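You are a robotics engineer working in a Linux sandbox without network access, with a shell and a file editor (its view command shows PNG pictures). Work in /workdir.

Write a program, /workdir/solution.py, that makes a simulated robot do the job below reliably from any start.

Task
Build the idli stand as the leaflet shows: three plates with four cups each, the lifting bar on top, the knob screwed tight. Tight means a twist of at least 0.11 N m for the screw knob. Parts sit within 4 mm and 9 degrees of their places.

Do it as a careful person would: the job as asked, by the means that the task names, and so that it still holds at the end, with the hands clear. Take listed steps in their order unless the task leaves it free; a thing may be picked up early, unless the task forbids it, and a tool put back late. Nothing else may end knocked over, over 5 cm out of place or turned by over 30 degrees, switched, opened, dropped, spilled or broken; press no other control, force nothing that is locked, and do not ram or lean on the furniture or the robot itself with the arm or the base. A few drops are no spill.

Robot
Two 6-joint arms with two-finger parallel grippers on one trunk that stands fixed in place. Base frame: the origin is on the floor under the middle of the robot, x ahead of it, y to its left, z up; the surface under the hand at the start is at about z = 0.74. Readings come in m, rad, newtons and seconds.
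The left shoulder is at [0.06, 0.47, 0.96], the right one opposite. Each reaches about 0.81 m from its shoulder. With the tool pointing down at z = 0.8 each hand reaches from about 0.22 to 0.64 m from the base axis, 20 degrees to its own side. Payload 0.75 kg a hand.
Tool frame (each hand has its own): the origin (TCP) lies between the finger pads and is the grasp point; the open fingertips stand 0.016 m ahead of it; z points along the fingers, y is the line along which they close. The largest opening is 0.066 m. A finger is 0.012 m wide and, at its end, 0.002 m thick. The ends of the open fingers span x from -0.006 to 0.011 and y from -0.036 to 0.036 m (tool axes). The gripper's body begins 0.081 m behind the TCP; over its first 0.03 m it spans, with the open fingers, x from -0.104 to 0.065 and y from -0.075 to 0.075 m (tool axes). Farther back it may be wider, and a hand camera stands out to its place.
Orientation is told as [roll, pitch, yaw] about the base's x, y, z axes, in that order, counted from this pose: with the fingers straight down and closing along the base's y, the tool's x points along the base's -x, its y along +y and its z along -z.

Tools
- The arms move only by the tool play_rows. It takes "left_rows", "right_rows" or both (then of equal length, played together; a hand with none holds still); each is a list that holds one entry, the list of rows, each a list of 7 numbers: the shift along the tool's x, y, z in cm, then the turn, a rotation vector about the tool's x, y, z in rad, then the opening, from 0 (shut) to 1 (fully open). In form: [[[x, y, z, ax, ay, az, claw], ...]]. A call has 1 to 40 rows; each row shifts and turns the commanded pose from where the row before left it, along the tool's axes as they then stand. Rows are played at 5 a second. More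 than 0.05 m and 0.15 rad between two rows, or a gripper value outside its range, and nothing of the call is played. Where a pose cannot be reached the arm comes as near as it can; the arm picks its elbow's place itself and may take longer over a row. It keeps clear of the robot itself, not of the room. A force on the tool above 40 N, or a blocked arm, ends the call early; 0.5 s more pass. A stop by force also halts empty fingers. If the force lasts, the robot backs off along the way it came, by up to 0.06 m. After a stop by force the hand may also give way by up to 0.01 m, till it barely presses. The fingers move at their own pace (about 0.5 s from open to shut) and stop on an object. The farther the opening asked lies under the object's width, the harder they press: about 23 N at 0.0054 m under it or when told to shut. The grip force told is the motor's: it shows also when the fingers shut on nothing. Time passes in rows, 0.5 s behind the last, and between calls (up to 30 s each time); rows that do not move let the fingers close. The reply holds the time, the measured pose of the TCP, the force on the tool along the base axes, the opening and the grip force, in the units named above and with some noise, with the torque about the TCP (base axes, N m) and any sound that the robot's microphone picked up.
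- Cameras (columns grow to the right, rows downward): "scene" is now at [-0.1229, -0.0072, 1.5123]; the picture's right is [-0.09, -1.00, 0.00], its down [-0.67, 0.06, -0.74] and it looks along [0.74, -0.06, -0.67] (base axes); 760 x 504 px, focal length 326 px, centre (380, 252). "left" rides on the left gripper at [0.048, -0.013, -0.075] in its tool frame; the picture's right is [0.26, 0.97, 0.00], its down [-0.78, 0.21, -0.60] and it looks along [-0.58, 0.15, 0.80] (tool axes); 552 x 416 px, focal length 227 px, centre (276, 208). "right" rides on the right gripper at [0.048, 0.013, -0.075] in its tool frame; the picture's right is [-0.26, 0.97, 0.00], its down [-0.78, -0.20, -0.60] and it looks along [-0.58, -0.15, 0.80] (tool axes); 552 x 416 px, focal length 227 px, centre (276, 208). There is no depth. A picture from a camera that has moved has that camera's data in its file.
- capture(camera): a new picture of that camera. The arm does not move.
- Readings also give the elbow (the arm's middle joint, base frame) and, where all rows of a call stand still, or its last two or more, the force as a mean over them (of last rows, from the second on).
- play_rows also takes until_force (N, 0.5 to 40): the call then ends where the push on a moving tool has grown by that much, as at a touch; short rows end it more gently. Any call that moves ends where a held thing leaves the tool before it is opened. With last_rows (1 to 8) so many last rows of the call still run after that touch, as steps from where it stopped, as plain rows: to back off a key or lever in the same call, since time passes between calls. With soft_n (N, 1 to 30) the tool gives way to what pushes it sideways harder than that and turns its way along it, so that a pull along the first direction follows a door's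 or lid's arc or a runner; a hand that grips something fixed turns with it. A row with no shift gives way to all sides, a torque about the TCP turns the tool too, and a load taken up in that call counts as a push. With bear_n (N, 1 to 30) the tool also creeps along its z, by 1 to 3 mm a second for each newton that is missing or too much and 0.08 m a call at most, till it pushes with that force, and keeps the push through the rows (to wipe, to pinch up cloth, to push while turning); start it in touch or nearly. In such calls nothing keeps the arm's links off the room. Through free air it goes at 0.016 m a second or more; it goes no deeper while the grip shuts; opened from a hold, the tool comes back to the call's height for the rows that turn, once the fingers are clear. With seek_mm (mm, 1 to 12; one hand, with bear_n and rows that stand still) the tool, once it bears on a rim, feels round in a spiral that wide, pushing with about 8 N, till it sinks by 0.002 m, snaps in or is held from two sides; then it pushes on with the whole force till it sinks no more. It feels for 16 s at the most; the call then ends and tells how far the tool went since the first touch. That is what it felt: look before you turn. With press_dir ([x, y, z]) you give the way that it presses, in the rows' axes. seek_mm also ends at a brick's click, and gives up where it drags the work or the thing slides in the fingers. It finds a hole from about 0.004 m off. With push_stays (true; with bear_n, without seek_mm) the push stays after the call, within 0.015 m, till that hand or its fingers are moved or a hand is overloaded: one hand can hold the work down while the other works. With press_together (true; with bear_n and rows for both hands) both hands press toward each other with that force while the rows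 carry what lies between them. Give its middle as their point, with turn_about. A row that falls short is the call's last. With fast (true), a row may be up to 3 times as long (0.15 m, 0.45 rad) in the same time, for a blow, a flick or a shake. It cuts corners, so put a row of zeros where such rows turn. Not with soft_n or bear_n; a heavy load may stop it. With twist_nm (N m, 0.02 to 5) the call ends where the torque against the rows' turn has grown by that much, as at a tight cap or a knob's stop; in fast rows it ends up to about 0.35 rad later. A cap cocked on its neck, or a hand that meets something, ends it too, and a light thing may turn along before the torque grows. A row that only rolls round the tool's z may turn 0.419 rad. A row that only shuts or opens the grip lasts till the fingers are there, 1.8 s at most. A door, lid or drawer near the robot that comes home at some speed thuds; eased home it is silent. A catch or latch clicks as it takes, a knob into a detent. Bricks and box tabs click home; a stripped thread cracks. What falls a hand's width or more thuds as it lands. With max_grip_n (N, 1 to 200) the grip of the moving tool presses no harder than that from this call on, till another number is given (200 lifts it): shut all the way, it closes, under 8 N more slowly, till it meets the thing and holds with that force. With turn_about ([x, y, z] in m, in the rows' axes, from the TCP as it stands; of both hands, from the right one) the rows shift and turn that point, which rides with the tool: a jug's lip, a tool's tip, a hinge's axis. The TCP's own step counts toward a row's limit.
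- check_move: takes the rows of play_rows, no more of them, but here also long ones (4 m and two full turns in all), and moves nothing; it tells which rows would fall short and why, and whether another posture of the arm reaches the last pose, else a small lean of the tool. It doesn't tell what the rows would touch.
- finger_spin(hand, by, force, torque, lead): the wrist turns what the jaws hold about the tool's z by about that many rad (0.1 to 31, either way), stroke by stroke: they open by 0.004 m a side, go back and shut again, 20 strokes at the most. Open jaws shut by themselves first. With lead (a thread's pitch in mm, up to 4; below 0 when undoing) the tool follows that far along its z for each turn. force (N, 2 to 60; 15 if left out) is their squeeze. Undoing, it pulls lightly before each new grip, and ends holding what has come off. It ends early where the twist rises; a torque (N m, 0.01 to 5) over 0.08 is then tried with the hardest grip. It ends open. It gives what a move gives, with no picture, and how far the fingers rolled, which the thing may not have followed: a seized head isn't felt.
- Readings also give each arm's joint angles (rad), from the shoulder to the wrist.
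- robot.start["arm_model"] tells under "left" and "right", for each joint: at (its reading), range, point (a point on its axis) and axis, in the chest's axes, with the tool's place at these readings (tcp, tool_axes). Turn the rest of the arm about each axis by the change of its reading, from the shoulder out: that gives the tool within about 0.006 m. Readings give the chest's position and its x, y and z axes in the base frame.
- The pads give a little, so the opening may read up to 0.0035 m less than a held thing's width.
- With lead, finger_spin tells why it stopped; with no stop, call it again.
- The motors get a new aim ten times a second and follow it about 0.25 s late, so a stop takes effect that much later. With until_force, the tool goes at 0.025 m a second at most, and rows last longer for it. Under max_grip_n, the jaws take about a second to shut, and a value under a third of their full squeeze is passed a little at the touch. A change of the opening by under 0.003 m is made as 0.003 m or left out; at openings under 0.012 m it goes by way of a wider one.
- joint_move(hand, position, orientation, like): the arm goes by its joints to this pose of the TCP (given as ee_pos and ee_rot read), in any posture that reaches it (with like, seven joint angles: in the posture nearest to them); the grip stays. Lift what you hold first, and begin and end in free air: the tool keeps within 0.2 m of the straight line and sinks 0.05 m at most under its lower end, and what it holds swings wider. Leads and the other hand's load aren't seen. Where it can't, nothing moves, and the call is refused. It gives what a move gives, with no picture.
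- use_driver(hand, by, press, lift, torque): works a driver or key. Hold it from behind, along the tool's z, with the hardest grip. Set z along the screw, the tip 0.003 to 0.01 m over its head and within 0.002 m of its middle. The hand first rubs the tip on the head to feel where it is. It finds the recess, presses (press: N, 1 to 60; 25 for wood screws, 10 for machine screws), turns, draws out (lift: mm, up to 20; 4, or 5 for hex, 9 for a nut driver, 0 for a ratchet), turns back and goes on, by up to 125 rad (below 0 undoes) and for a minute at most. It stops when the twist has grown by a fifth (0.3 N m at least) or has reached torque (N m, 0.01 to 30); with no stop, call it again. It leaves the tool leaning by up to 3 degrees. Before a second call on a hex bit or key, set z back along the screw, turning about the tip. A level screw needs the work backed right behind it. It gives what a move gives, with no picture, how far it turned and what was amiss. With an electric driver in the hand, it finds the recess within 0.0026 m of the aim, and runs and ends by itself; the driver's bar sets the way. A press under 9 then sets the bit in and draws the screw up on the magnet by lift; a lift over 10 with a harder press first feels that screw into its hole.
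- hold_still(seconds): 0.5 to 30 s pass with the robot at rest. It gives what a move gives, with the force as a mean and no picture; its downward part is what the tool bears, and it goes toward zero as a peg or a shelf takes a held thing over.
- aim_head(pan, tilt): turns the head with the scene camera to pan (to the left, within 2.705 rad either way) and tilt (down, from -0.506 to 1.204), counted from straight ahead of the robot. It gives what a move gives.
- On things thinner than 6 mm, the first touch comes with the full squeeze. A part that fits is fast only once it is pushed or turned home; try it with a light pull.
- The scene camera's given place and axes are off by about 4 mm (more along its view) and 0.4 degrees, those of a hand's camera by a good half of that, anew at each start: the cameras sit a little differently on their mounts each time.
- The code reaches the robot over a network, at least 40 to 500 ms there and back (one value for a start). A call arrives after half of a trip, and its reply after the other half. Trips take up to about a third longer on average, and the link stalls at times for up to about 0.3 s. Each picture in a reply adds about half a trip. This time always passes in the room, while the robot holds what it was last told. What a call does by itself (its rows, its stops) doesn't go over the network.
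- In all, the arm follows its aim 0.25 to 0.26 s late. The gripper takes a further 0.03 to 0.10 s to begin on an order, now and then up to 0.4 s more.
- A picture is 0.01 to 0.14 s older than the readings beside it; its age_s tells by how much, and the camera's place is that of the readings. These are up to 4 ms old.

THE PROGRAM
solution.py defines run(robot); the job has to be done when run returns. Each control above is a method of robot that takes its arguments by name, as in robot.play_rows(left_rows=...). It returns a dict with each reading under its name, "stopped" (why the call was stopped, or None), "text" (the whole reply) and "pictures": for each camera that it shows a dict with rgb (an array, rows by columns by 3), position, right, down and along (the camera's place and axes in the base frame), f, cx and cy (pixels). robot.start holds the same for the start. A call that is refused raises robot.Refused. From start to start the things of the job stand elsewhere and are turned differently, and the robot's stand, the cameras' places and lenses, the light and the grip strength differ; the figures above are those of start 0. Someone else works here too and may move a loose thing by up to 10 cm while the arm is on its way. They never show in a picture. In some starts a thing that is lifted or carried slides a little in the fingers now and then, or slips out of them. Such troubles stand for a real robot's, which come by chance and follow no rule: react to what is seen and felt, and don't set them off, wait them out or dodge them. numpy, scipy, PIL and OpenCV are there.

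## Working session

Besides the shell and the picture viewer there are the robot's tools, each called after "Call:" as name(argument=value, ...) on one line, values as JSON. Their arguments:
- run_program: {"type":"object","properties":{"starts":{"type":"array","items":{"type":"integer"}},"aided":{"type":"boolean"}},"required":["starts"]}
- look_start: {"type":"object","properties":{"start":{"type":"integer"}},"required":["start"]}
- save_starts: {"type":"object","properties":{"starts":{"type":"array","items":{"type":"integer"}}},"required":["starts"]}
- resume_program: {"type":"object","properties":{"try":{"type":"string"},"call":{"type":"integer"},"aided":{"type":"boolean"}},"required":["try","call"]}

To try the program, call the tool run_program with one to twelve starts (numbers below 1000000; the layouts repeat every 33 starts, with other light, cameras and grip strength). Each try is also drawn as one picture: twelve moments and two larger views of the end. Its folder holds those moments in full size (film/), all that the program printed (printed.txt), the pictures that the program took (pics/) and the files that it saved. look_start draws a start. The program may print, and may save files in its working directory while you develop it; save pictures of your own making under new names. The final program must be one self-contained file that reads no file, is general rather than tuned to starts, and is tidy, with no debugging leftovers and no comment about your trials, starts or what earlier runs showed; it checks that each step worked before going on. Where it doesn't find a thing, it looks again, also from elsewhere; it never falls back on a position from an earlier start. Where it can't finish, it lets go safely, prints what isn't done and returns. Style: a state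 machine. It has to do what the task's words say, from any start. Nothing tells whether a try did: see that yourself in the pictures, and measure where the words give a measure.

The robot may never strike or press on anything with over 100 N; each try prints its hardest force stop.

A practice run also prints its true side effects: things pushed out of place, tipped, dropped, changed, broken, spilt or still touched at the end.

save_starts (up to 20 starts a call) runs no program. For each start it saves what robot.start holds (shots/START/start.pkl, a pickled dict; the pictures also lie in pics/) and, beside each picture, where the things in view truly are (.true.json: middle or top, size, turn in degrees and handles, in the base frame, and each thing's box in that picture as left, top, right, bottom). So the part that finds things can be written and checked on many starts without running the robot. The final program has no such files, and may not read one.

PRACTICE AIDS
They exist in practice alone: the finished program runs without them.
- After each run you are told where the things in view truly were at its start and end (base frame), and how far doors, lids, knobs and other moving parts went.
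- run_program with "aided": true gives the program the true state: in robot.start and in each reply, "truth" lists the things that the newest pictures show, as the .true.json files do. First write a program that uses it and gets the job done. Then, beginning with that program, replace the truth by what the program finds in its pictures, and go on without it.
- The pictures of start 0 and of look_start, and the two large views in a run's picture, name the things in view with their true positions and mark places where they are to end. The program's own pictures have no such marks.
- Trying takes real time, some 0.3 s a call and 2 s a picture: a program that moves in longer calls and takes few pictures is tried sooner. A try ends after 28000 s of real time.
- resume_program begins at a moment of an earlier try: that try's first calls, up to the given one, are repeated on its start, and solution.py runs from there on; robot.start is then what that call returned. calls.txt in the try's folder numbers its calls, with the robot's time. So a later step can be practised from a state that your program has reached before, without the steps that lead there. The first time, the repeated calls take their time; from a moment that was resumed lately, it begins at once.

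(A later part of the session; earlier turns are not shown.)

```bash
cd /workdir; cat src/a_base.py src/b_shapes.py src/c_vision.py
```

```text
"""Builds the idli stand: three plates with four cups each, the lifting bar and the knob.

The parts are found by fitting their outlines to the pictures.  The same fits calibrate the arms, whose
readings are some degrees off.  A state machine (Job) takes the leaflet's steps in order and looks at the
result of each before it goes on.
"""
from copy import copy
from dataclasses import dataclass
from functools import lru_cache
from itertools import product

import cv2
import numpy as np
from scipy.spatial.transform import Rotation

MM = 1e-3
DEG = np.pi / 180
UP = np.array([0., 0., 1.])
TABLE = 0.74
MAT = TABLE + 9 * MM


# ---------------------------------------------------------------- geometry

def unit(v):
    return v / np.maximum(np.linalg.norm(v, axis=-1, keepdims=True), 1e-12)


def wrap(angle, period=2 * np.pi):
    return (angle + period / 2) % period - period / 2


def toward(heading):
    return np.array([np.cos(heading), np.sin(heading), 0.])


def bearing(v):
    return np.arctan2(v[1], v[0])


def skew(v):
    return np.array([[0, -v[2], v[1]], [v[2], 0, -v[0]], [-v[1], v[0], 0]])


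def turn(vector):
    return cv2.Rodrigues(np.array(vector, float))[0]


def turn_vector(R):
    return Rotation.from_matrix(R).as_rotvec()


def ry(angle):
    c, s = np.cos(angle), np.sin(angle)
    return np.array([[c, 0, s], [0, 1, 0], [-s, 0, c]])


def rz(angle):
    c, s = np.cos(angle), np.sin(angle)
    return np.array([[c, -s, 0], [s, c, 0], [0, 0, 1]])


class Pose:
    """A place p with axes R."""

    def __init__(self, p=(0, 0, 0), R=np.eye(3)):
        self.p, self.R = np.array(p, float), R

    def __matmul__(self, other):
        return Pose(self.p + self.R @ other.p, self.R @ other.R)

    def __add__(self, shift):
        return Pose(self.p + shift, self.R)

    def __sub__(self, other):
        """The shift and the turn (six numbers, outer axes) that lead from other to this pose."""
        return np.r_[self.p - other.p, turn_vector(self.R @ other.R.T)]

    def moved(self, twist):
        return Pose(self.p + twist[:3], turn(twist[3:]) @ self.R)

    def inverse(self):
        return Pose(-self.p @ self.R, self.R.T)

    def outer(self, points):
        return self.p + np.asarray(points) @ self.R.T

    def inner(self, points):
        return (points - self.p) @ self.R

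    @property
    def axis(self):
        return self.R[:, 2]

    @property
    def yaw(self):
        return bearing(self.R[:, 0])

    @property
    def tilt(self):
        return np.arccos(np.clip(self.R[2, 2], -1, 1))


def carried(origin, point):
    """Matrix that restates a twist about origin as a twist about point."""
    matrix = np.eye(6)
    matrix[:3, 3:] = -skew(point - origin)
    return matrix


def both(R):
    return np.kron(np.eye(2), R)


# ---------------------------------------------------------------- kinematics

DOWN = np.diag([-1., 1., -1.])
UPPER_ARM, FOREARM, HAND = np.array([0.05955, 0, 0.3]), 0.3, 0.2


def tool_axes(heading, lean):
    """Axes of a tool that closes level and whose fingers lean from straight down toward a heading."""
    return rz(heading) @ ry(-lean) @ DOWN


class Chain:
    """The joints of one arm."""

    def __init__(self, side):
        self.sign = 1 if side == 'right' else -1
        self.shoulder = np.array([0.06, -0.47 * self.sign, 0.96])

    def links(self, q):
        """The tool's pose, a point on each joint's axis, and those axes."""
        s = self.sign
        upper = rz(s * q[0]) @ ry(q[1])
        lower = upper @ ry(q[2])
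        rolled = lower @ rz(s * q[3])
        tool = rolled @ ry(q[4]) @ rz(s * q[5])
        elbow = self.shoulder + upper @ UPPER_ARM
        wrist = elbow + FOREARM * lower[:, 2]
        points = np.array([self.shoulder, self.shoulder, elbow, wrist, wrist, wrist])
        axes = np.array([s * UP, upper[:, 1], upper[:, 1], s * lower[:, 2], rolled[:, 1], s * tool[:, 2]])
        return Pose(wrist + HAND * tool[:, 2], tool), points, axes

    def pose(self, q):
        return self.links(q)[0]

    def jacobian(self, q):
        tool, points, axes = self.links(q)
        return np.r_[np.cross(axes, tool.p - points).T, axes.T]

    def torques(self, q, load):
        """The torques that the links' weight and a load (kg) in the hand put on the joints."""
        tool, points, axes = self.links(q)
        centres = np.array([(points[0] + points[2]) / 2, (points[2] + points[3]) / 2,
                            points[3] + 0.09 * tool.axis, tool.p])
        borne = np.array([1.0, 0.9, 0.9, load]) * (np.array([1, 2, 5, 5]) >= np.arange(6)[:, None])
        moments = borne @ centres - borne.sum(1)[:, None] * points
        return 9.81 * (axes[:, 1] * moments[:, 0] - axes[:, 0] * moments[:, 1])

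    def solve(self, pose):
        """The joint angles that give this pose with the elbow up and the wrist not flipped, or None."""
        s, length = self.sign, np.linalg.norm(UPPER_ARM)
        w = pose.p - HAND * pose.axis - self.shoulder
        cosine = (w @ w - length ** 2 - FOREARM ** 2) / (2 * length * FOREARM)
        if abs(cosine) > 1:
            return None
        bend, crank = np.arccos(cosine), np.arctan2(UPPER_ARM[0], UPPER_ARM[2])
        shoulder = (np.arctan2(np.hypot(w[0], w[1]), w[2]) - crank
                    - np.arctan2(FOREARM * np.sin(bend), length + FOREARM * cosine))
        M = (rz(bearing(w)) @ ry(shoulder + bend + crank)).T @ pose.R
        return np.array([s * bearing(w), shoulder, bend + crank, s * np.arctan2(M[1, 2], M[0, 2]),
                         np.arccos(np.clip(M[2, 2], -1, 1)), s * np.arctan2(M[2, 1], -M[2, 0])])


# A finger as three convex pieces (mm, tool axes, y counted outward from the half opening).
FINGER = [MM * np.array(piece) for piece in (
    [[x, y, 16] for x in (-1.5, 7.5) for y in (0, 2)] + [[19.5, y, -37] for y in (3, 22)]
    + [[x, y, -61] for x in (-27, 19) for y in (7, 26)],
    [[17 + 10 * np.cos(a), y, -50.5 + 10 * np.sin(a)] for a in np.arange(8) * np.pi / 4 for y in (6, 26)],
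    [[x, y, z] for x in (-27, 19) for y in (7, 26) for z in (-61, -81)])]


def fingers(gap):
    return [(piece + [0, gap / 2, 0]) * [1, side, 1] for piece in FINGER for side in (1, -1)]


# ---------------------------------------------------------------- the parts' shapes

def cylinders(pose, solids):
    """Rows of middle, axis, radius and half height for solids given as x, y, radius, bottom, top."""
    middles = pose.outer(np.c_[solids[:, :2], solids[:, 3:].mean(1)])
    return np.c_[middles, np.tile(pose.axis, (len(solids), 1)), solids[:, 2], (solids[:, 4] - solids[:, 3]) / 2]


def split(points, solids):
    """Each point's height along each cylinder and its offset across it."""
    offsets = points[:, None] - solids[:, :3]
    heights = (offsets * solids[:, 3:6]).sum(2)
    return heights, offsets - heights[..., None] * solids[:, 3:6]


def hidden(points, eye, solids, skin):
    """Tells which points are hidden from the eye by cylinders made smaller by skin."""
    (h0, r0), (h1, r1) = split(points, solids), split(eye[None], solids)
    half, rise, run = solids[:, 7] - skin, h1 - h0 + 1e-12, r1 - r0
    a, b = (-half - h0) / rise, (half - h0) / rise
    enter, leave = np.maximum(np.minimum(a, b), 0), np.minimum(np.maximum(a, b), 1)
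    nearest = np.clip(-(r0 * run).sum(2) / ((run * run).sum(2) + 1e-12), enter, leave)
    inside = np.linalg.norm(r0 + nearest[..., None] * run, axis=2) < solids[:, 6] - skin
    return (inside & (enter < leave)).any(1)


def clearance(points, solids):
    """Each point's distance from the nearest cylinder, below zero inside."""
    heights, across = split(points, solids)
    a, b = np.linalg.norm(across, axis=2) - solids[:, 6], np.abs(heights) - solids[:, 7]
    return (np.hypot(np.maximum(a, 0), np.maximum(b, 0)) + np.minimum(np.maximum(a, b), 0)).min(1)


def ring(radius, z, count, weight=1., x=0., y=0.):
    """Rows of point, tangent and weight along a level circle (mm)."""
    a = (np.arange(count) + 0.5) * 2 * np.pi / count
    return np.c_[x + radius * np.cos(a), y + radius * np.sin(a), z + 0 * a, -np.sin(a), np.cos(a), 0 * a, weight + 0 * a]


def line(start, end, count, weight=1.):
    span = np.subtract(end, start)
    points = start + (np.arange(count)[:, None] + 0.5) / count * span
    return np.c_[points, np.tile([*unit(span), weight], (count, 1))]


def square(half, z, count, weight=1.):
    corners = [rz(k * np.pi / 2) @ [half, half, z] for k in range(5)]
    return np.concatenate([line(a, b, count, weight) for a, b in zip(corners, corners[1:])])


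@dataclass(eq=False)
class Shape:
    """A kind of part, in mm, with the origin under its middle."""

    name: str
    period: float       # the turn after which it looks the same, 0 if it is round
    mass: float
    edges: list         # fixed curves
    solids: list        # x, y, radius, bottom, top of cylinders that hide edges and have to be kept clear of
    slop: tuple         # how far a fit may be off for want of a better model: mm, tilt and turn in degrees
    sure: float         # the quality from which on a fit counts
    cones: list = ()    # bottom radius, bottom, top radius, top, points, weight
    boxes: list = ()    # middle, half sizes, spacing of points, weight of inner edges
    sunk: list = ()     # curves inside, seen through the open top
    tilts: tuple = (0,)
    dark: bool = False

    def __post_init__(self):
        self.edges, self.solids = np.concatenate(self.edges), MM * np.array(self.solids, float)
        self.height = self.solids[:, 4].max()
        self.radius = (np.hypot(*self.solids[:, :2].T) + self.solids[:, 2]).max()

    def lowest(self, pose):
        solids = cylinders(pose, self.solids)
        return (solids[:, 2] - solids[:, 7] * abs(pose.axis[2]) - solids[:, 6] * np.sin(pose.tilt)).min()

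    def resting(self, place, R):
        """The pose with these axes in which the part lies on a surface, its middle over place."""
        pose = Pose(place - self.height / 2 * R[:, 2], R)
        return pose + (place[2] - self.lowest(pose)) * UP

    def attitudes(self, tilt):
        """Axes for all the ways in which the part may be turned at a tilt (degrees)."""
        turns = np.arange(0, self.period or 0.1, 7.5 * DEG) if tilt % 180 == 0 else np.arange(16) * np.pi / 8
        return [rz(angle) @ ry(tilt * DEG) for angle in turns]

    def flanks(self, eye):
        for r0, z0, r1, z1, count, weight in self.cones:
            level = r0 + (r1 - r0) * (eye[2] - z0) / (z1 - z0)
            if abs(level) < np.hypot(eye[0], eye[1]):
                for side in (1, -1):
                    out = toward(bearing(eye) + side * np.arccos(level / np.hypot(eye[0], eye[1])))
                    yield line(r0 * out + z0 * UP, r1 * out + z1 * UP, count, weight)

    def box_edges(self, eye):
        for middle, half, spacing, inner in self.boxes:
            for along in range(3):
                a, b, span = (along + 1) % 3, (along + 2) % 3, np.eye(3)[along] * (half[along] - 1)
                for i, j in ((1, 1), (1, -1), (-1, 1), (-1, -1)):
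                    faces = int(i * (eye[a] - middle[a]) > half[a]) + int(j * (eye[b] - middle[b]) > half[b])
                    count = int(2 * half[along] / spacing)
                    if faces and count:
                        centre = middle + i * half[a] * np.eye(3)[a] + j * half[b] * np.eye(3)[b]
                        yield line(centre - span, centre + span, count, 1. if faces == 1 else inner)

    def sunk_edges(self, eye):
        top = self.height / MM
        for rows in self.sunk if eye[2] > top else ():
            exits = rows[:, :2] + (eye[:2] - rows[:, :2]) * (top - rows[:, 2:3]) / (eye[2] - rows[:, 2:3])
            yield rows[np.linalg.norm(exits, axis=1) < 0.9 * self.radius / MM]

    def outline(self, pose, eye):
        """Points, tangents and weights of the edges that the part at this pose shows to the eye."""
        local, solids = pose.inner(eye), cylinders(Pose(), self.solids)
        rows = np.concatenate([self.edges, *self.flanks(local / MM), *self.box_edges(local / MM)])
        if self.dark:
            rays = unit(MM * rows[:, :3] - local)
            behind, aside = MM * rows[:, :3] + 0.03 * rays, 2.2 * MM * unit(np.cross(rays, rows[:, 3:6]))
            rows[hidden(behind + aside, local, solids, 0) & hidden(behind - aside, local, solids, 0), 6] *= 0.15
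        rows = np.concatenate([rows[~hidden(MM * rows[:, :3], local, solids, 0.4 * MM)], *self.sunk_edges(local / MM)])
        return pose.outer(MM * rows[:, :3]), rows[:, 3:6] @ pose.R.T, rows[:, 6]


class Stack:
    """Parts that are put together, as one shape with the first one's origin."""

    def __init__(self, parts):
        self.members = [(part.shape, parts[0].pose().inverse() @ part.pose()) for part in parts]
        self.height, self.dark = parts[0].shape.height, False

    def outline(self, pose, eye):
        solids, shown = [cylinders(pose @ local, shape.solids) for shape, local in self.members], []
        for k, (shape, local) in enumerate(self.members):
            edges = shape.outline(pose @ local, eye)
            covered = hidden(edges[0], eye, np.concatenate([np.zeros((0, 8)), *solids[:k], *solids[k + 1:]]), -0.5 * MM)
            shown.append([column[~covered] for column in edges])
        return [np.concatenate(column) for column in zip(*shown)]


HOLES = [48 * toward(np.pi / 4 + k * np.pi / 2) for k in range(4)]

STAND = Shape('stand', np.pi / 2, 0, slop=(0.25, 0.2, 8), sure=0.45,
              edges=[ring(69.7, 4.6, 72), ring(11.7, 25, 16, 0.6), ring(14, 6.6, 16, 0.6), square(4.9, 183, 2, 0.7)],
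              solids=[(0, 0, 69.7, 0, 4.6), (0, 0, 12, 4, 25), (0, 0, 5.2, 24, 183), (0, 0, 3, 182, 202)],
              cones=[(14, 7, 11.7, 25, 4, 0.7), (2.9, 188, 2.9, 201, 4, 1), (4.9, 183, 2.9, 188, 2, 0.7)],
              boxes=[((0, 0, 104), (4.9, 4.9, 79), 6, 0.6)])
PLATE = Shape('plate', np.pi / 2, 0.05, slop=(0.25, 0.3, 0.2), sure=0.5,
              edges=[ring(76, 3, 72), square(5.3, 50, 2), ring(11, 50, 14, 0.5)] + [ring(20.5, 3, 24, 1, x, y) for x, y, _ in HOLES],
              solids=[(0, 0, 76, 0, 3), (0, 0, 11, 2, 50)],
              cones=[(11, 5, 11, 48, 8, 1)])
CUP = Shape('cup', 0, 0.02, slop=(0.3, 1, 1), sure=0.5, tilts=(0, 64, 180),
            edges=[ring(24.15, 32, 48), ring(24.5, 18, 36, 0.4), ring(16.8, 1.6, 24, 0.5)], sunk=[ring(21.5, 22, 40, 0.7)],
            solids=[(0, 0, 24.5, 18, 32), (0, 0, 18.3, 8, 19), (0, 0, 16.7, 0, 9)],
            cones=[(24.5, 18, 24.5, 32, 5, 1), (16.8, 1.6, 20.1, 18, 5, 0.8)])
BAR = Shape('bar', np.pi, 0.02, slop=(0.4, 2, 0.5), sure=0.4, dark=True,
            edges=[ring(11.7, 13, 20), ring(11.7, 0, 20), square(5.3, 13, 3, 1.5)],
            solids=[(0, 0, 11.7, 0, 13)] + [(x, 0, 7.5, 2, 11.5) for x in (-41, -32, -23, -14, 14, 23, 32, 41)],
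            boxes=[((x, 0, 6.8), (18, 8.1, 5), 3, 0.3) for x in (-29.4, 29.4)])
KNOB = Shape('knob', 0, 0.01, slop=(0.4, 2, 1), sure=0.39, tilts=(0, 52, 180, 90), dark=True,
             edges=[ring(14, 26, 32), ring(16, 22, 32), ring(16, 11, 32), ring(8.3, 0, 16, 0.7)],
             solids=[(0, 0, 16, 11, 22), (0, 0, 14, 21, 26), (0, 0, 8.3, 0, 12)],
             cones=[(16, 11, 16, 22, 4, 1), (16, 22, 14, 26, 2, 1), (8.3, 0, 8.3, 11, 3, 1)])

# ---------------------------------------------------------------- pictures

def sample(image, pixels):
    """Interpolated values of an image at an array (rows, columns, 2) of places, zero outside."""
    pixels = np.clip(pixels, -9, 9999).astype(np.float32)
    return np.concatenate([cv2.remap(image, pixels[k:k + 30000], None, cv2.INTER_LINEAR)
                           for k in range(0, len(pixels), 30000)])


def picture_pose(picture):
    u, _, v = np.linalg.svd(np.array([picture['right'], picture['down'], picture['along']]).T)
    return Pose(picture['position'], u @ v)


class Fit:
    """A part's pose in one picture: how well it fits, and the equations rows @ twist = values that it gives."""

    def __init__(self, pose, quality=0., share=0., weight=0., rows=None, values=None):
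        self.pose, self.quality, self.share, self.rows, self.values = pose, quality, share, rows, values
        self.evidence = quality * np.sqrt(weight)


class View:
    """A picture, with the best known pose of its camera."""

    def __init__(self, picture, camera):
        self.camera, self.pose = camera, camera.pose()
        self.focal, self.centre = picture['f'], np.array([picture['cx'], picture['cy']]) - 0.5
        image = np.asarray(picture['rgb'], np.float32)
        self.image = cv2.GaussianBlur(image * (180 / np.percentile(image, 80)), (0, 0), 0.7)
        self.free = np.ones(image.shape[:2], np.float32)
        for piece in camera.blinds():
            pixels = cv2.convexHull(self.project(piece).astype(np.int32))
            cv2.fillConvexPoly(self.free, pixels, 0)
            cv2.polylines(self.free, [pixels], True, 0, 13)
        self.blacks = cv2.dilate(self.free * (self.image.max(2) < 85), np.ones((7, 7)))
        gx, gy = cv2.Sobel(self.image, -1, 1, 0) / 8, cv2.Sobel(self.image, -1, 0, 1) / 8
        tensor = cv2.GaussianBlur(np.dstack([(gx * gx).sum(2), (gy * gy).sum(2), (gx * gy).sum(2)]), (0, 0), 0.6)
        energy = tensor[..., 0] + tensor[..., 1]
        self.noise = np.sqrt(np.percentile(energy, 35))
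        broad = sum((cv2.GaussianBlur(g, (0, 0), 2.5) ** 2).sum(2) for g in (gx, gy))
        sharp = np.maximum(np.sqrt(energy) - 0.85 * np.sqrt(broad), 0) ** 2
        strength = self.free * sharp / (sharp + (0.6 + 1.3 * self.noise) ** 2) / (energy + 1e-6)
        directions = np.dstack([tensor[..., 0] - tensor[..., 1], 2 * tensor[..., 2]]) * strength[..., None]
        self.directions = {0: directions.astype(np.float32)}

    def without_arms(self):
        """This view less its large black areas, which are the robot's own arms."""
        black = np.uint8((self.image.max(2) < 85) & (np.ptp(self.image, axis=2) < 25))
        black = cv2.morphologyEx(black, cv2.MORPH_OPEN, np.ones((7, 7)))
        self.free[cv2.dilate(black, np.ones((7, 7))) > 0] = 0
        return self

    def unexplained(self, outlines):
        """A copy of this view in which the edges at these pixels do not count."""
        view, left = copy(self), np.ones_like(self.free)
        for pixels, normals in outlines:
            for ends in np.int32(np.round(np.stack([pixels + k * normals[:, ::-1] * [1, -1] for k in (-3, 3)], 1))):
                cv2.line(left, *ends.tolist(), 0, 3)
        view.directions = {0: self.directions[0] * left[..., None]}
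        return view

    def project(self, points):
        local = self.pose.inner(points)
        return local[..., :2] / np.maximum(local[..., 2:], 0.004) * self.focal + self.centre

    def slopes(self, points, origin):
        """How the points' pixels move with a twist about origin: an array (point, 2, 6)."""
        local = self.pose.inner(points)
        depth = np.maximum(local[:, 2], 0.004)[:, None, None]
        shift = (self.pose.R.T[:2] - local[:, :2, None] / depth * self.pose.axis) * self.focal / depth
        return np.concatenate([shift, np.cross((points - origin)[:, None], shift)], axis=2)

    def visible(self, shape, pose, solids):
        """Points, pixels, normals and weights of the part's edges in sight, and their share of all its edges."""
        points, tangents, weights = shape.outline(pose, self.pose.p)
        pixels = self.project(points)
        keep = (sample(self.free, pixels[None])[0] > 0.99) & (self.pose.inner(points)[:, 2] > 0.02)
        if keep.any() and len(solids):
            keep[keep] = ~hidden(points[keep] + 0.004 * unit(self.pose.p - points[keep]), self.pose.p, solids, -0.3 * MM)
        along = unit(self.project(points + 1e-4 * tangents) - pixels)
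        return points[keep], pixels[keep], along[keep, ::-1] * [1, -1], weights[keep], weights @ keep / weights.sum()

    def agreement(self, pixels, normals, blur=0):
        """For each pixel of each set: 1 where it lies on an edge across its normal, 0 where on none."""
        if blur not in self.directions:
            self.directions[blur] = cv2.GaussianBlur(self.directions[0], (0, 0), blur)
        doubled = np.c_[normals[:, 0] ** 2 - normals[:, 1] ** 2, 2 * normals[:, 0] * normals[:, 1]]
        return np.einsum('spk,pk->sp', sample(self.directions[blur], pixels), doubled)

    def quality(self, pixels, normals, weights):
        """The mean agreement of an outline, counting most the direction in which it agrees least."""
        agreement, ways = self.agreement(pixels[None], normals)[0], np.arange(8) * np.pi / 8
        shares = ((normals @ [np.cos(ways), np.sin(ways)]) ** 2 + 0.03) * weights[:, None]
        return (agreement @ shares / shares.sum(0)).min()

    def edges(self, pixels, normals, reach):
        """The offset of the likeliest edge along each normal, and how far to trust it."""
        steps = np.arange(-reach - 1, reach + 1.01, 0.5)
        path = pixels[:, None] + steps[:, None] * normals[:, None]
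        profile = sample(self.image, path)
        slope = np.linalg.norm(profile[:, 2:] - profile[:, :-2], axis=2)
        peaks = (slope[:, 1:-1] > slope[:, :-2]) & (slope[:, 1:-1] >= slope[:, 2:])
        merit = peaks * np.minimum(slope[:, 1:-1], 25) * np.exp(-(steps[2:-2] / reach) ** 2)
        best, every = merit.argmax(1), np.arange(len(pixels))
        a, b, c = (slope[every, best + k] for k in range(3))
        offsets = steps[best + 2] + 0.25 * (a - c) / np.minimum(a - 2 * b + c, -1e-6)
        trust = np.clip((b - 1.5 * self.noise) / (2 + 3 * self.noise), 0, 1) * (merit.max(1) > 0)
        return np.clip(offsets, -reach, reach), trust * (sample(self.free, path).min(1) > 0.99)

    def refine(self, shape, pose, doubt, solids, reaches=(3, 2, 2, 1.5, 1.5)):
        """Draws the outline onto the picture's edges; doubt is the covariance of the pose that it starts from."""
        start, firmness = pose, np.linalg.inv(doubt)
        for reach in reaches:
            points, pixels, normals, weights, share = self.visible(shape, pose, solids)
            if len(points) < 10:
                return Fit(pose)
            offsets, trust = self.edges(pixels, normals, reach)
            rows = np.einsum('pk,pkj->pj', normals, self.slopes(points, pose.p))
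            span = np.linalg.norm(np.ptp(pixels, axis=0))
            trust *= weights * min(1, span / len(points), 60 / len(points)) / 0.45 ** 2
            pull, step = firmness @ (start - pose), np.zeros(6)
            for softness in (reach, 0.5 * reach, 0.35 * reach):
                w = trust / (1 + ((offsets - rows @ step) / softness) ** 2) ** 2
                information, drive = rows.T @ (w[:, None] * rows), rows.T @ (w * offsets)
                step = np.linalg.solve(information + firmness, drive + pull)
            pose = pose.moved(step)
        quality = self.quality(pixels + self.slopes(points, pose.p) @ step, normals, weights)
        return Fit(pose, quality, share, weights.sum(), np.sqrt(w)[:, None] * rows, np.sqrt(w) * (offsets - rows @ step))

    def best_shifts(self, pixels, normals, weights, slopes, doubt, count):
        """Some unlike changes of unknowns, drawn from doubt, that lay the pixels onto edges; the best first."""
        def ranked(mean, spread, draws):
            tried = random.multivariate_normal(mean, spread, draws, check_valid='ignore')
            moves = np.tensordot(tried, slopes, (1, 2))
            scores = self.agreement(pixels + moves, normals, 3 if moves.std(0).mean() > 4 else 1.5) @ weights
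            return tried[np.argsort(-scores)], scores.max()

        def apart(changes, other):
            return np.abs(np.einsum('sj,pj->sp', changes - other, across)).mean(1)

        random, across, found = np.random.default_rng(0), np.einsum('pk,pkj->pj', normals, slopes), []
        drawn = ranked(np.zeros(len(doubt)), doubt, 2000)[0][:120]
        seeds = drawn
        while len(seeds) and len(found) < count:
            best, seeds = drawn[np.argsort(apart(drawn, seeds[0]))[:8]], seeds[apart(seeds, seeds[0]) > 2.5]
            mean = best[0]
            for draws in (300, 200, 200):
                tried, score = ranked(mean, 1.2 * np.cov(best.T) + 0.005 * doubt, draws)
                best, mean = tried[:10], tried[:4].mean(0)
            found.append((score, mean))
        return [mean for _, mean in sorted(found, key=lambda item: -item[0])]

    def locate(self, shape, pose, doubt, solids):
        """The best fit of a part that is expected at pose."""
        def worth(fit):
            return fit.evidence - 0.04 * (fit.pose - pose) @ np.linalg.solve(doubt, fit.pose - pose)

        fits = [self.refine(shape, pose, doubt, solids)]
        points, pixels, normals, weights, _ = self.visible(shape, pose, solids)
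        if len(points) >= 10:
            slopes = self.slopes(points, pose.p)
            scatter = np.sqrt(np.einsum('pki,ij,pkj->p', slopes, doubt, slopes).mean())
            if fits[0].quality < 0.6 or scatter > 4:
                shifts = self.best_shifts(pixels, normals, weights, slopes, doubt, 4 if scatter > 4 else 1)
                fits += [self.refine(shape, pose.moved(shift), doubt, solids) for shift in shifts]
            if scatter > 4:
                for start in (pose, max(fits, key=worth).pose):
                    fits.append(self.refine(shape, start, doubt, solids, (12, 8, 5, 3, 2, 2, 1.5)))
        return max(fits, key=worth)

    def colour(self, points):
        return sample(self.image, self.project(points)[None])[0]

    def has_tone(self, shape, pose):
        """Tells whether the picture is as black, or as pale, as the part is where it would cover it."""
        around = [0.4 * shape.radius * toward(k * np.pi / 2) + 0.7 * shape.height * UP for k in range(4) if shape is not BAR]
        points = np.r_[cylinders(pose, shape.solids)[:, :3], pose.outer(np.reshape(around, (-1, 3)))]
        colours = self.colour(points)
        if shape.dark:
            return np.mean(colours.max(1) < 95) > 0.75
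        return np.mean((colours.min(1) > 45) & (np.ptp(colours, axis=1) < 0.45 * colours.max(1))) > 0.4

    def scan(self, shape, poses, half, count):
        """The likeliest places of a part within half (m) to each side of any of the poses, best first."""
        found = []
        for pose in poses:
            step = max(2 * MM, 1.2 * np.linalg.norm(pose.p - self.pose.p) / self.focal)
            ticks = np.arange(-half, half + step, step)
            shifts = np.stack(np.meshgrid(ticks, ticks, [0]), -1).reshape(-1, 3)
            middles = self.project(pose.outer(shape.height / 2 * UP) + shifts)[None]
            worth_it = (sample(self.blacks if shape.dark else self.free, middles)[0] > 0.5)
            if not worth_it.any():
                continue
            points, _, normals, weights, share = self.visible(shape, pose + shifts[worth_it].mean(0), [])
            if share < 0.2:
                continue
            some, scores = slice(None, None, 1 + len(points) // 56), np.zeros(len(shifts), np.float32)
            offsets = shifts[worth_it] - shifts[worth_it].mean(0)
            local = np.float32(self.pose.inner(points[some])) + np.float32(offsets @ self.pose.R)[:, None]
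            pixels = local[..., :2] * (self.focal / np.maximum(local[..., 2:], 0.004)) + np.float32(self.centre)
            scores[worth_it] = self.agreement(pixels, normals[some], 0.8) @ weights[some] / weights[some].sum()
            grid = scores.reshape(len(ticks), -1)
            peaks = np.flatnonzero((grid == cv2.dilate(grid, np.ones((7, 7)))) & (grid > 0.12))
            found += [(scores[k], pose + shifts[k]) for k in peaks[np.argsort(-scores[peaks])[:3]]]
        return [pose for _, pose in sorted(found, key=lambda item: -item[0])[:count]]
```

```bash
cd /workdir; cat src/d_estimate.py src/e_room.py
```

```text
# ---------------------------------------------------------------- what is known about the room and the arms

def spread(*sigmas):
    """Covariance of a pose from the standard deviations of x, y, z (mm) and of the turns about them (degrees)."""
    return np.diag((np.array(sigmas) * np.repeat([MM, DEG], 3)) ** 2)


class Estimate:
    """One Kalman filter over the arms' errors, the cameras' mounts and the parts' poses."""

    def __init__(self):
        self.covariance, self.members = np.zeros((0, 0)), []

    def enrol(self, member, doubt):
        member.span = slice(len(self.covariance), len(self.covariance) + len(doubt))
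        self.covariance = np.pad(self.covariance, (0, len(doubt)))
        self.members.append(member)
        self.fade(member.span, 0, doubt)

    def fade(self, span, keep, added):
        self.covariance[span] *= keep
        self.covariance[:, span] *= keep
        self.covariance[span, span] += added

    def blank(self):
        return np.zeros((6, len(self.covariance)))

    def correct(self, rows, values, limit):
        """Takes in rows @ change = values (unit noise), unless that is more surprising than limit."""
        cross = self.covariance @ rows.T
        inverse = np.linalg.inv(rows @ cross + np.eye(len(values)))
        if values @ inverse @ values > limit:
            return False
        change = cross @ inverse @ values
        self.covariance -= cross @ inverse @ cross.T
        self.covariance = (self.covariance + self.covariance.T) / 2
        for member in self.members:
            member.adjust(change[member.span])
        return True


class Wrist:
    """Where an arm's tool truly is, given its joint readings.

    The unknowns are the joints' zero errors, their bending under load, a shift of the whole arm, and a small
    rest that changes with the posture.
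    """

    REST = spread(0.45, 0.45, 0.45, 0.15, 0.15, 0.15)

    def __init__(self, estimate, chain, q):
        self.estimate, self.chain, self.q, self.seen_at, self.load = estimate, chain, q, q, 0.
        self.errors = np.zeros(19)
        sigmas = np.r_[DEG * np.array([0.6, 0.5, 0.5, 2, 2, 4]), 0.001, 0.0015, 0.004, 0.004, [2.5 * MM] * 3]
        estimate.enrol(self, np.diag(np.r_[sigmas ** 2, np.diag(self.REST)]))

    def adjust(self, change):
        self.errors += change

    def slack(self, q):
        return self.errors[:6] + np.r_[0, self.errors[6:10], 0] * self.chain.torques(q, self.load)

    def pose(self, q=None):
        q = self.q if q is None else q
        return (self.chain.pose(q + self.slack(q)) + self.errors[10:13]).moved(self.errors[13:])

    def reading(self, pose):
        """The joint readings at which the tool truly has this pose, or None."""
        q = self.chain.solve(pose.moved(-self.errors[13:]) + -self.errors[10:13])
        return None if q is None else q - self.slack(q - self.errors[:6])

    def slopes(self, point):
        jacobian, matrix = self.chain.jacobian(self.q + self.slack(self.q)), self.estimate.blank()
        bending = (jacobian * self.chain.torques(self.q, self.load))[:, 1:5]
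        matrix[:, self.span] = carried(self.pose().p, point) @ np.c_[jacobian, bending, np.eye(6, 3), np.eye(6)]
        return matrix

    def age(self):
        """Lets the posture's own error fade by how far the arm has moved since its last picture."""
        keep = np.exp(-0.05 - np.linalg.norm(self.q - self.seen_at) / 0.6)
        self.errors[13:] *= keep
        self.estimate.fade(slice(self.span.stop - 6, self.span.stop), keep, (1 - keep ** 2) * self.REST)
        self.seen_at = self.q


class Body:
    """Something with an estimated pose, at rest in the room or riding on a carrier (a wrist or another body)."""

    def __init__(self, estimate, local, doubt, carrier=None):
        self.estimate, self.local, self.carrier = estimate, local, carrier
        estimate.enrol(self, doubt)

    def adjust(self, change):
        self.local = self.local.moved(change)

    def frame(self):
        return self.carrier.pose() if self.carrier else Pose()

    def pose(self):
        return self.frame() @ self.local

    def slopes(self, point):
        matrix = self.carrier.slopes(point) if self.carrier else self.estimate.blank()
        matrix[:, self.span] = carried(self.pose().p, point) @ both(self.frame().R)
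        return matrix

    def reset(self, pose, doubt, carrier=None):
        """Forgets all about the body but that it is near this pose."""
        self.carrier = carrier
        self.local = self.frame().inverse() @ pose
        self.estimate.fade(self.span, 0, both(self.frame().R.T) @ doubt @ both(self.frame().R))

    def loosen(self, doubt):
        self.estimate.fade(self.span, 1, both(self.frame().R.T) @ doubt @ both(self.frame().R))


class Camera(Body):
    gap = None

    def blinds(self):
        """Convex pieces that stand in the camera's way."""
        return [self.frame().outer(piece) for piece in fingers(self.gap)] if self.carrier else []


class Part(Body):
    """A part is known once it has been sighted, proven when its sightings add up, joined when it is built in."""

    def __init__(self, estimate, shape):
        super().__init__(estimate, Pose(), np.eye(6))
        self.shape, self.known, self.joined, self.credit = shape, False, False, 0.
        self.last_place, self.failed_grips = None, []

    @property
    def proven(self):
        return self.credit >= 1

    @proven.setter
    def proven(self, sure):
        self.credit = float(sure)

    def middle(self):
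        return self.pose().outer(self.shape.height / 2 * UP)

    def solids(self):
        return cylinders(self.pose(), self.shape.solids)

    def rides_on(self, other):
        return self is other or isinstance(self.carrier, Part) and self.carrier.rides_on(other)

    def relative_slopes(self, camera):
        point = self.pose().p
        return self.slopes(point) - camera.slopes(point)

    def doubt(self, camera):
        """Covariance of the pose as this camera would see it."""
        slopes = self.relative_slopes(camera)
        return slopes @ self.estimate.covariance @ slopes.T

    def take_in(self, fit, view, limit):
        """Uses a fit to improve all estimates; refuses one that contradicts them."""
        pose = self.pose()
        found = self.nearest_twin(view.camera.pose() @ view.pose.inverse() @ fit.pose)
        u, strengths, v = np.linalg.svd(fit.rows, full_matrices=False)
        rows = strengths[:, None] * v
        (shift, tilt, spin), ray = self.shape.slop, self.middle() - view.pose.p
        depth = np.r_[ray * np.linalg.norm(ray) * 0.25 / (view.focal * self.shape.radius), 0, 0, 0]
        slop = spread(shift, shift, shift, tilt, tilt, spin) + np.outer(depth, depth)
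        soften = np.linalg.inv(np.linalg.cholesky(np.eye(6) + rows @ slop @ rows.T))
        values = u.T @ fit.values + rows @ (found - pose)
        return self.estimate.correct(soften @ rows @ self.relative_slopes(view.camera), soften @ values, limit)

    def nearest_twin(self, pose):
        """Of the poses in which the part looks the same as in this one, the nearest to its own."""
        M = pose.R.T @ self.pose().R
        angle, period = np.arctan2(M[1, 0] - M[0, 1], M[0, 0] + M[1, 1]), self.shape.period
        return Pose(pose.p, pose.R @ rz(np.round(angle / period) * period if period else angle))


FLAT = spread(10, 10, 0.1, 0.03, 0.03, 25)
LOOSE = spread(8, 8, 4, 10, 10, 12)
SNUG = spread(0.7, 0.7, 0.4, 1.2, 1.2, 3)
FAINT, CLEAR, PLAIN = 0.75, 1.12, 1.3       # qualities of a fit, as shares of the shape's own measure


class Room:
    """The mats and the parts, as far as they have been seen."""

    def __init__(self):
        self.estimate, self.mats, self.front, self.back = Estimate(), [], 0.2, 0.9
        shapes = [STAND] + [PLATE] * 3 + [BAR, KNOB] + [CUP] * 12
        self.parts = [Part(self.estimate, shape) for shape in shapes]
        self.stand, self.bar, self.knob = self.parts[0], self.parts[4], self.parts[5]

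    def loose(self, shape):
        return [part for part in self.parts if part.shape is shape and part.known and not part.carrier]

    def missing(self, shape):
        return [part for part in self.parts if part.shape is shape and not part.known]

    def built(self):
        """The stand and what is on it."""
        return [part for part in self.parts if part.known and part.rides_on(self.stand)]

    def solids(self, *without):
        kept = [part.solids() for part in self.parts if part.known and part not in without]
        return np.concatenate([np.zeros((0, 8)), *kept])

    def find_mats(self, view):
        """Finds the green and the blue mat; each is kept as its least and greatest x and y."""
        xs, ys = np.arange(0.15, 0.9, 0.002), np.arange(-0.65, 0.65, 0.002)
        grid = np.stack(np.meshgrid(xs, ys, [MAT], indexing='ij'), -1)[:, :, 0]
        plan = sample(view.image, view.project(grid))
        red, green, blue = np.moveaxis(plan / np.median(plan[plan.min(2) > 130], axis=0), 2, 0)
        self.mats = []
        for mask in ((green > 1.2 * red) & (green > 1.12 * blue), (blue > 1.5 * red) & (blue > 1.15 * green)):
            mask = cv2.morphologyEx(np.uint8(mask & (green > 0.15)), cv2.MORPH_OPEN, np.ones((2, 2)))
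            count, labels = cv2.connectedComponents(cv2.dilate(mask, np.ones((15, 15))))
            sizes = np.bincount(labels[mask > 0], minlength=count)
            if sizes.max() > 2000:
                i, j = np.nonzero((labels == sizes.argmax()) & (mask > 0))
                self.mats.append(np.percentile(np.c_[xs[i], ys[j]], [0.1, 99.9], axis=0))
        if len(self.mats) == 2:
            self.front, self.back = min(low[0] for low, _ in self.mats), max(high[0] for _, high in self.mats)
        return len(self.mats) == 2

    def inside_mat(self, point):
        """How far a point lies inside a mat's edge, below zero outside."""
        return max(min(*(point[:2] - low), *(high - point[:2])) for low, high in self.mats)

    def gap_middle(self):
        return (self.mats[0][0, 1] + self.mats[1][1, 1]) / 2

    def surface(self, point):
        return np.r_[point[:2], MAT if self.inside_mat(point) > 0 else TABLE]

    def deck(self):
        """The middle of the top plate's upper face, or of that of the stand's foot."""
        return max((part.pose().p for part in self.built() if part.shape in (STAND, PLATE)), key=lambda p: p[2]) + 0.003 * UP

    def over_stand(self, point, radius=0.085):
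        return self.stand.known and np.linalg.norm((point - self.stand.pose().p)[:2]) < radius

    def rests(self, shape, pose):
        """Tells whether a part at this pose would lie on the table, a mat or the stand."""
        if shape is not STAND and self.over_stand(pose.p):
            return shape.lowest(pose) > self.deck()[2] - 0.022
        inside = self.inside_mat(pose.p)
        low, high = MAT if inside > shape.radius else TABLE, MAT if inside > -shape.radius else TABLE
        return low - 0.006 < shape.lowest(pose) < high + 0.006

    def is_vacant(self, shape, pose, solids):
        """Tells whether a part could be at this pose without being in the leaflet or in another part."""
        points = pose.outer([0.15 * shape.height * UP, 0.5 * shape.height * UP])
        in_leaflet = pose.p[0] > self.back + 0.04 and abs(pose.p[1] - self.gap_middle()) < 0.16
        return not in_leaflet and (not len(solids) or clearance(points, solids).min() > 0.007)

    def accept(self, part, fit, view):
        """Takes in a good fit.  A single part that isn't where it was thought to be starts anew where it is seen."""
        if part.known and part.take_in(fit, view, 35):
            return self.note(part, fit, view)
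        if part.joined:
            if fit.quality < PLAIN * part.shape.sure or np.linalg.norm(part.middle() - view.pose.p) > 0.22:
                return False
            self.stand.loosen(spread(3, 3, 0, 0, 0, 4))
            return part.take_in(fit, view, 25) and self.note(part, fit, view)
        seen = view.camera.pose() @ view.pose.inverse() @ fit.pose
        if part is self.stand:
            seen = Pose([*seen.p[:2], TABLE], rz(seen.yaw))
        elif part.known and not part.carrier and self.rests(part.shape, part.pose()) and not self.rests(part.shape, seen):
            return False
        part.reset(part.nearest_twin(seen) if part.known else seen, FLAT if part is self.stand else LOOSE, part.carrier)
        part.known, part.proven = True, part.known and part.proven
        part.take_in(fit, view, 35)
        return self.note(part, fit, view)

    def note(self, part, fit, view):
        """Counts a sighting toward the part's proof, unless it is that of another part."""
        view.pose = view.camera.pose()
        if not part.carrier and self.has_double(part.shape, part.pose(), part):
            part.known = False
            return False
        if not part.proven and view.camera.carrier and fit.share > 0.45 and np.linalg.norm(part.pose().p - view.pose.p) < 0.3:
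            part.credit += (fit.quality / part.shape.sure - 0.65) / (PLAIN - 0.65)
            if part.proven and not part.carrier:
                self.ground(part)
        if part.proven:
            part.last_place = part.middle()
        return True

    def has_double(self, shape, pose, but=None):
        """Tells whether another part of this shape is at about this pose."""
        middle = pose.outer(shape.height / 2 * UP)
        return any(np.linalg.norm(part.middle() - middle) < 0.028
                   for part in self.parts if part.known and part.shape is shape and part is not but)

    def ground(self, part):
        """Uses that a part which is seen to stand flat on a mat or the table does so exactly."""
        pose = part.pose()
        miss = Pose(self.surface(pose.p), rz(pose.yaw)) - pose
        if abs(self.inside_mat(pose.p)) > 0.025 and abs(miss[2]) < 0.004 and pose.tilt < 4 * DEG:
            sigmas = np.array([0.3 * MM, 0.3 * DEG, 0.3 * DEG])
            self.estimate.correct(part.slopes(pose.p)[2:5] / sigmas[:, None], miss[2:5] / sigmas, 16)

    def check(self, view, part, expected):
        """Looks for a known part where it should be.  Tells True if it is seen, False if it is clearly not there.

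        For a part that is being handled or examined, a faint outline in the right place will do.
        """
        shape, solids = part.shape, self.solids(part)
        share = view.visible(shape, part.pose(), solids)[4]
        if share < 0.25:
            return None
        fit = view.locate(shape, part.pose(), 2 * part.doubt(view.camera) + spread(1, 1, 1, 1, 1, 1), solids)
        if fit.quality > shape.sure and fit.share > 0.2 and self.accept(part, fit, view):
            return True
        in_place = expected and fit.share > 0.2 and np.linalg.norm(fit.pose.p - part.pose().p) < 0.005
        if in_place and fit.quality > FAINT * shape.sure and part.take_in(fit, view, 20):
            return self.note(part, fit, view)
        return False if fit.quality < 0.55 * shape.sure * min(share / 0.6, 1) else None

    def find_stand(self, view):
        """Looks for the stand, with all that is on it, round about its last place; tells whether it was found."""
        stack, last, solids = Stack(self.built()), self.stand.pose(), self.solids(*self.built())
        poses = [Pose(last.p + [x, y, 0], rz(last.yaw + turned * DEG))
                 for x, y in product((0, -0.08, 0.08), repeat=2) for turned in range(-40, 41, 10)]
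        fits = [view.refine(stack, pose, FLAT, solids) for pose in [last, *view.scan(stack, poses, 0.04, 8)]]
        best = max(fits, key=lambda fit: fit.evidence)
        shift, turned = np.linalg.norm(best.pose.p - last.p), abs(wrap(best.pose.yaw - last.yaw))
        if best.quality < 0.35 or best.share < (0.08 if shift < 0.006 else 0.4):
            return False
        if shift > 0.006 or self.stand.joined and turned > 6 * DEG:
            self.stand.reset(Pose([*best.pose.p[:2], TABLE], rz(best.pose.yaw)), FLAT / 9)
        return True

    def unexplained(self, view):
        seen = [view.visible(part.shape, part.pose(), self.solids(part)) for part in self.parts if part.known and part.proven]
        return view.unexplained([edges[1:3] for edges in seen])

    def admit(self, shape, fit, view):
        """Takes a fit as the first sighting of the missing part that was last nearest to it."""
        part = min(self.missing(shape), key=lambda part: np.linalg.norm(part.pose().p - fit.pose.p))
        part.carrier = None
        self.accept(part, fit, view)

    def discover(self, view, shape, low, high, tilts, least=CLEAR):
        """Looks for the parts of a shape whose places are not known, between two corners of the table."""
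        if not self.missing(shape):
            return
        centres = [np.array([x, y, TABLE]) for x in np.arange(max(low[0], self.front - 0.06) + 0.04, high[0] + 0.04, 0.08)
                   for y in np.arange(low[1] + 0.04, high[1] + 0.04, 0.08)]
        places = [centre if shape is STAND else self.surface(centre) for centre in centres
                  if not view.camera.carrier or np.linalg.norm(centre - view.pose.p) < 0.31 + shape.radius]
        rest, count = self.unexplained(view), 2 * len(self.missing(shape)) + 4
        fits = [fit for tilt in tilts for fit in self.candidates(rest, shape, places, tilt, count)]
        for fit in sorted(fits, key=lambda fit: 0.25 * (fit.pose.tilt > 0.6) - fit.evidence):
            good = fit.quality > least * shape.sure and fit.share > 0.45 and self.rests(shape, fit.pose)
            if good and self.missing(shape) and rest.has_tone(shape, fit.pose) and self.is_vacant(shape, fit.pose, self.solids()):
                self.admit(shape, fit, view)

    def discover_on_stand(self, view, shape, seats):
        """Looks for a missing part that has fallen into one of the seats (poses), or lies astray on the stand."""
        solids, deck, rest = self.solids(), self.deck(), self.unexplained(view)
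        poses = [shape.resting(deck + rise * UP, R) for rise in (-0.01, 0, 0.012) for tilt in (25, *shape.tilts) for R in shape.attitudes(tilt)]
        fits = [(rest.locate(shape, seat, SNUG, solids), 1.3) for seat in seats]
        fits += [(rest.locate(shape, seat + 0.008 * UP, LOOSE, solids), 1) for seat in seats]
        fits += [(rest.refine(shape, pose, LOOSE / 4, solids), 1) for pose in rest.scan(shape, poses, 0.07, 20)]
        for fit, _ in sorted(fits, key=lambda item: -item[0].evidence * item[1]):
            good = fit.quality > 0.9 * shape.sure and fit.share > 0.4 and self.rests(shape, fit.pose)
            if good and not self.has_double(shape, fit.pose) and rest.has_tone(shape, fit.pose):
                return self.admit(shape, fit, view)

    def candidates(self, view, shape, places, tilt, count):
        """Fits of a shape that lies at a tilt (degrees) near one of the places."""
        solids, middles = self.solids(), np.zeros((0, 3))
        for pose in view.scan(shape, [shape.resting(place, R) for place in places for R in shape.attitudes(tilt)], 0.04, 30 * count):
            pose = pose if shape is STAND else self.settled(shape, pose, view)
            middle = pose.outer(shape.height / 2 * UP)
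            twins = np.sum(np.linalg.norm(middles - middle, axis=1) < 0.02)
            if len(middles) < count and twins < 3 and view.has_tone(shape, pose) and self.is_vacant(shape, pose, solids):
                middles = np.r_[middles, [middle]]
                if shape is STAND:
                    yield view.refine(shape, pose, FLAT, solids)
                elif view.camera.carrier and abs(self.inside_mat(pose.p)) < shape.radius and not twins:
                    yield view.locate(shape, pose, spread(4, 4, 3, 12, 12, 6), solids)
                else:
                    yield view.refine(shape, pose, LOOSE / 4, solids)

    def settled(self, shape, pose, view):
        """The pose moved along the line of sight till the part lies on the surface that is under it."""
        ray = pose.p - view.pose.p
        return pose + ray / ray[2] * (self.surface(pose.p)[2] - shape.lowest(pose))
```

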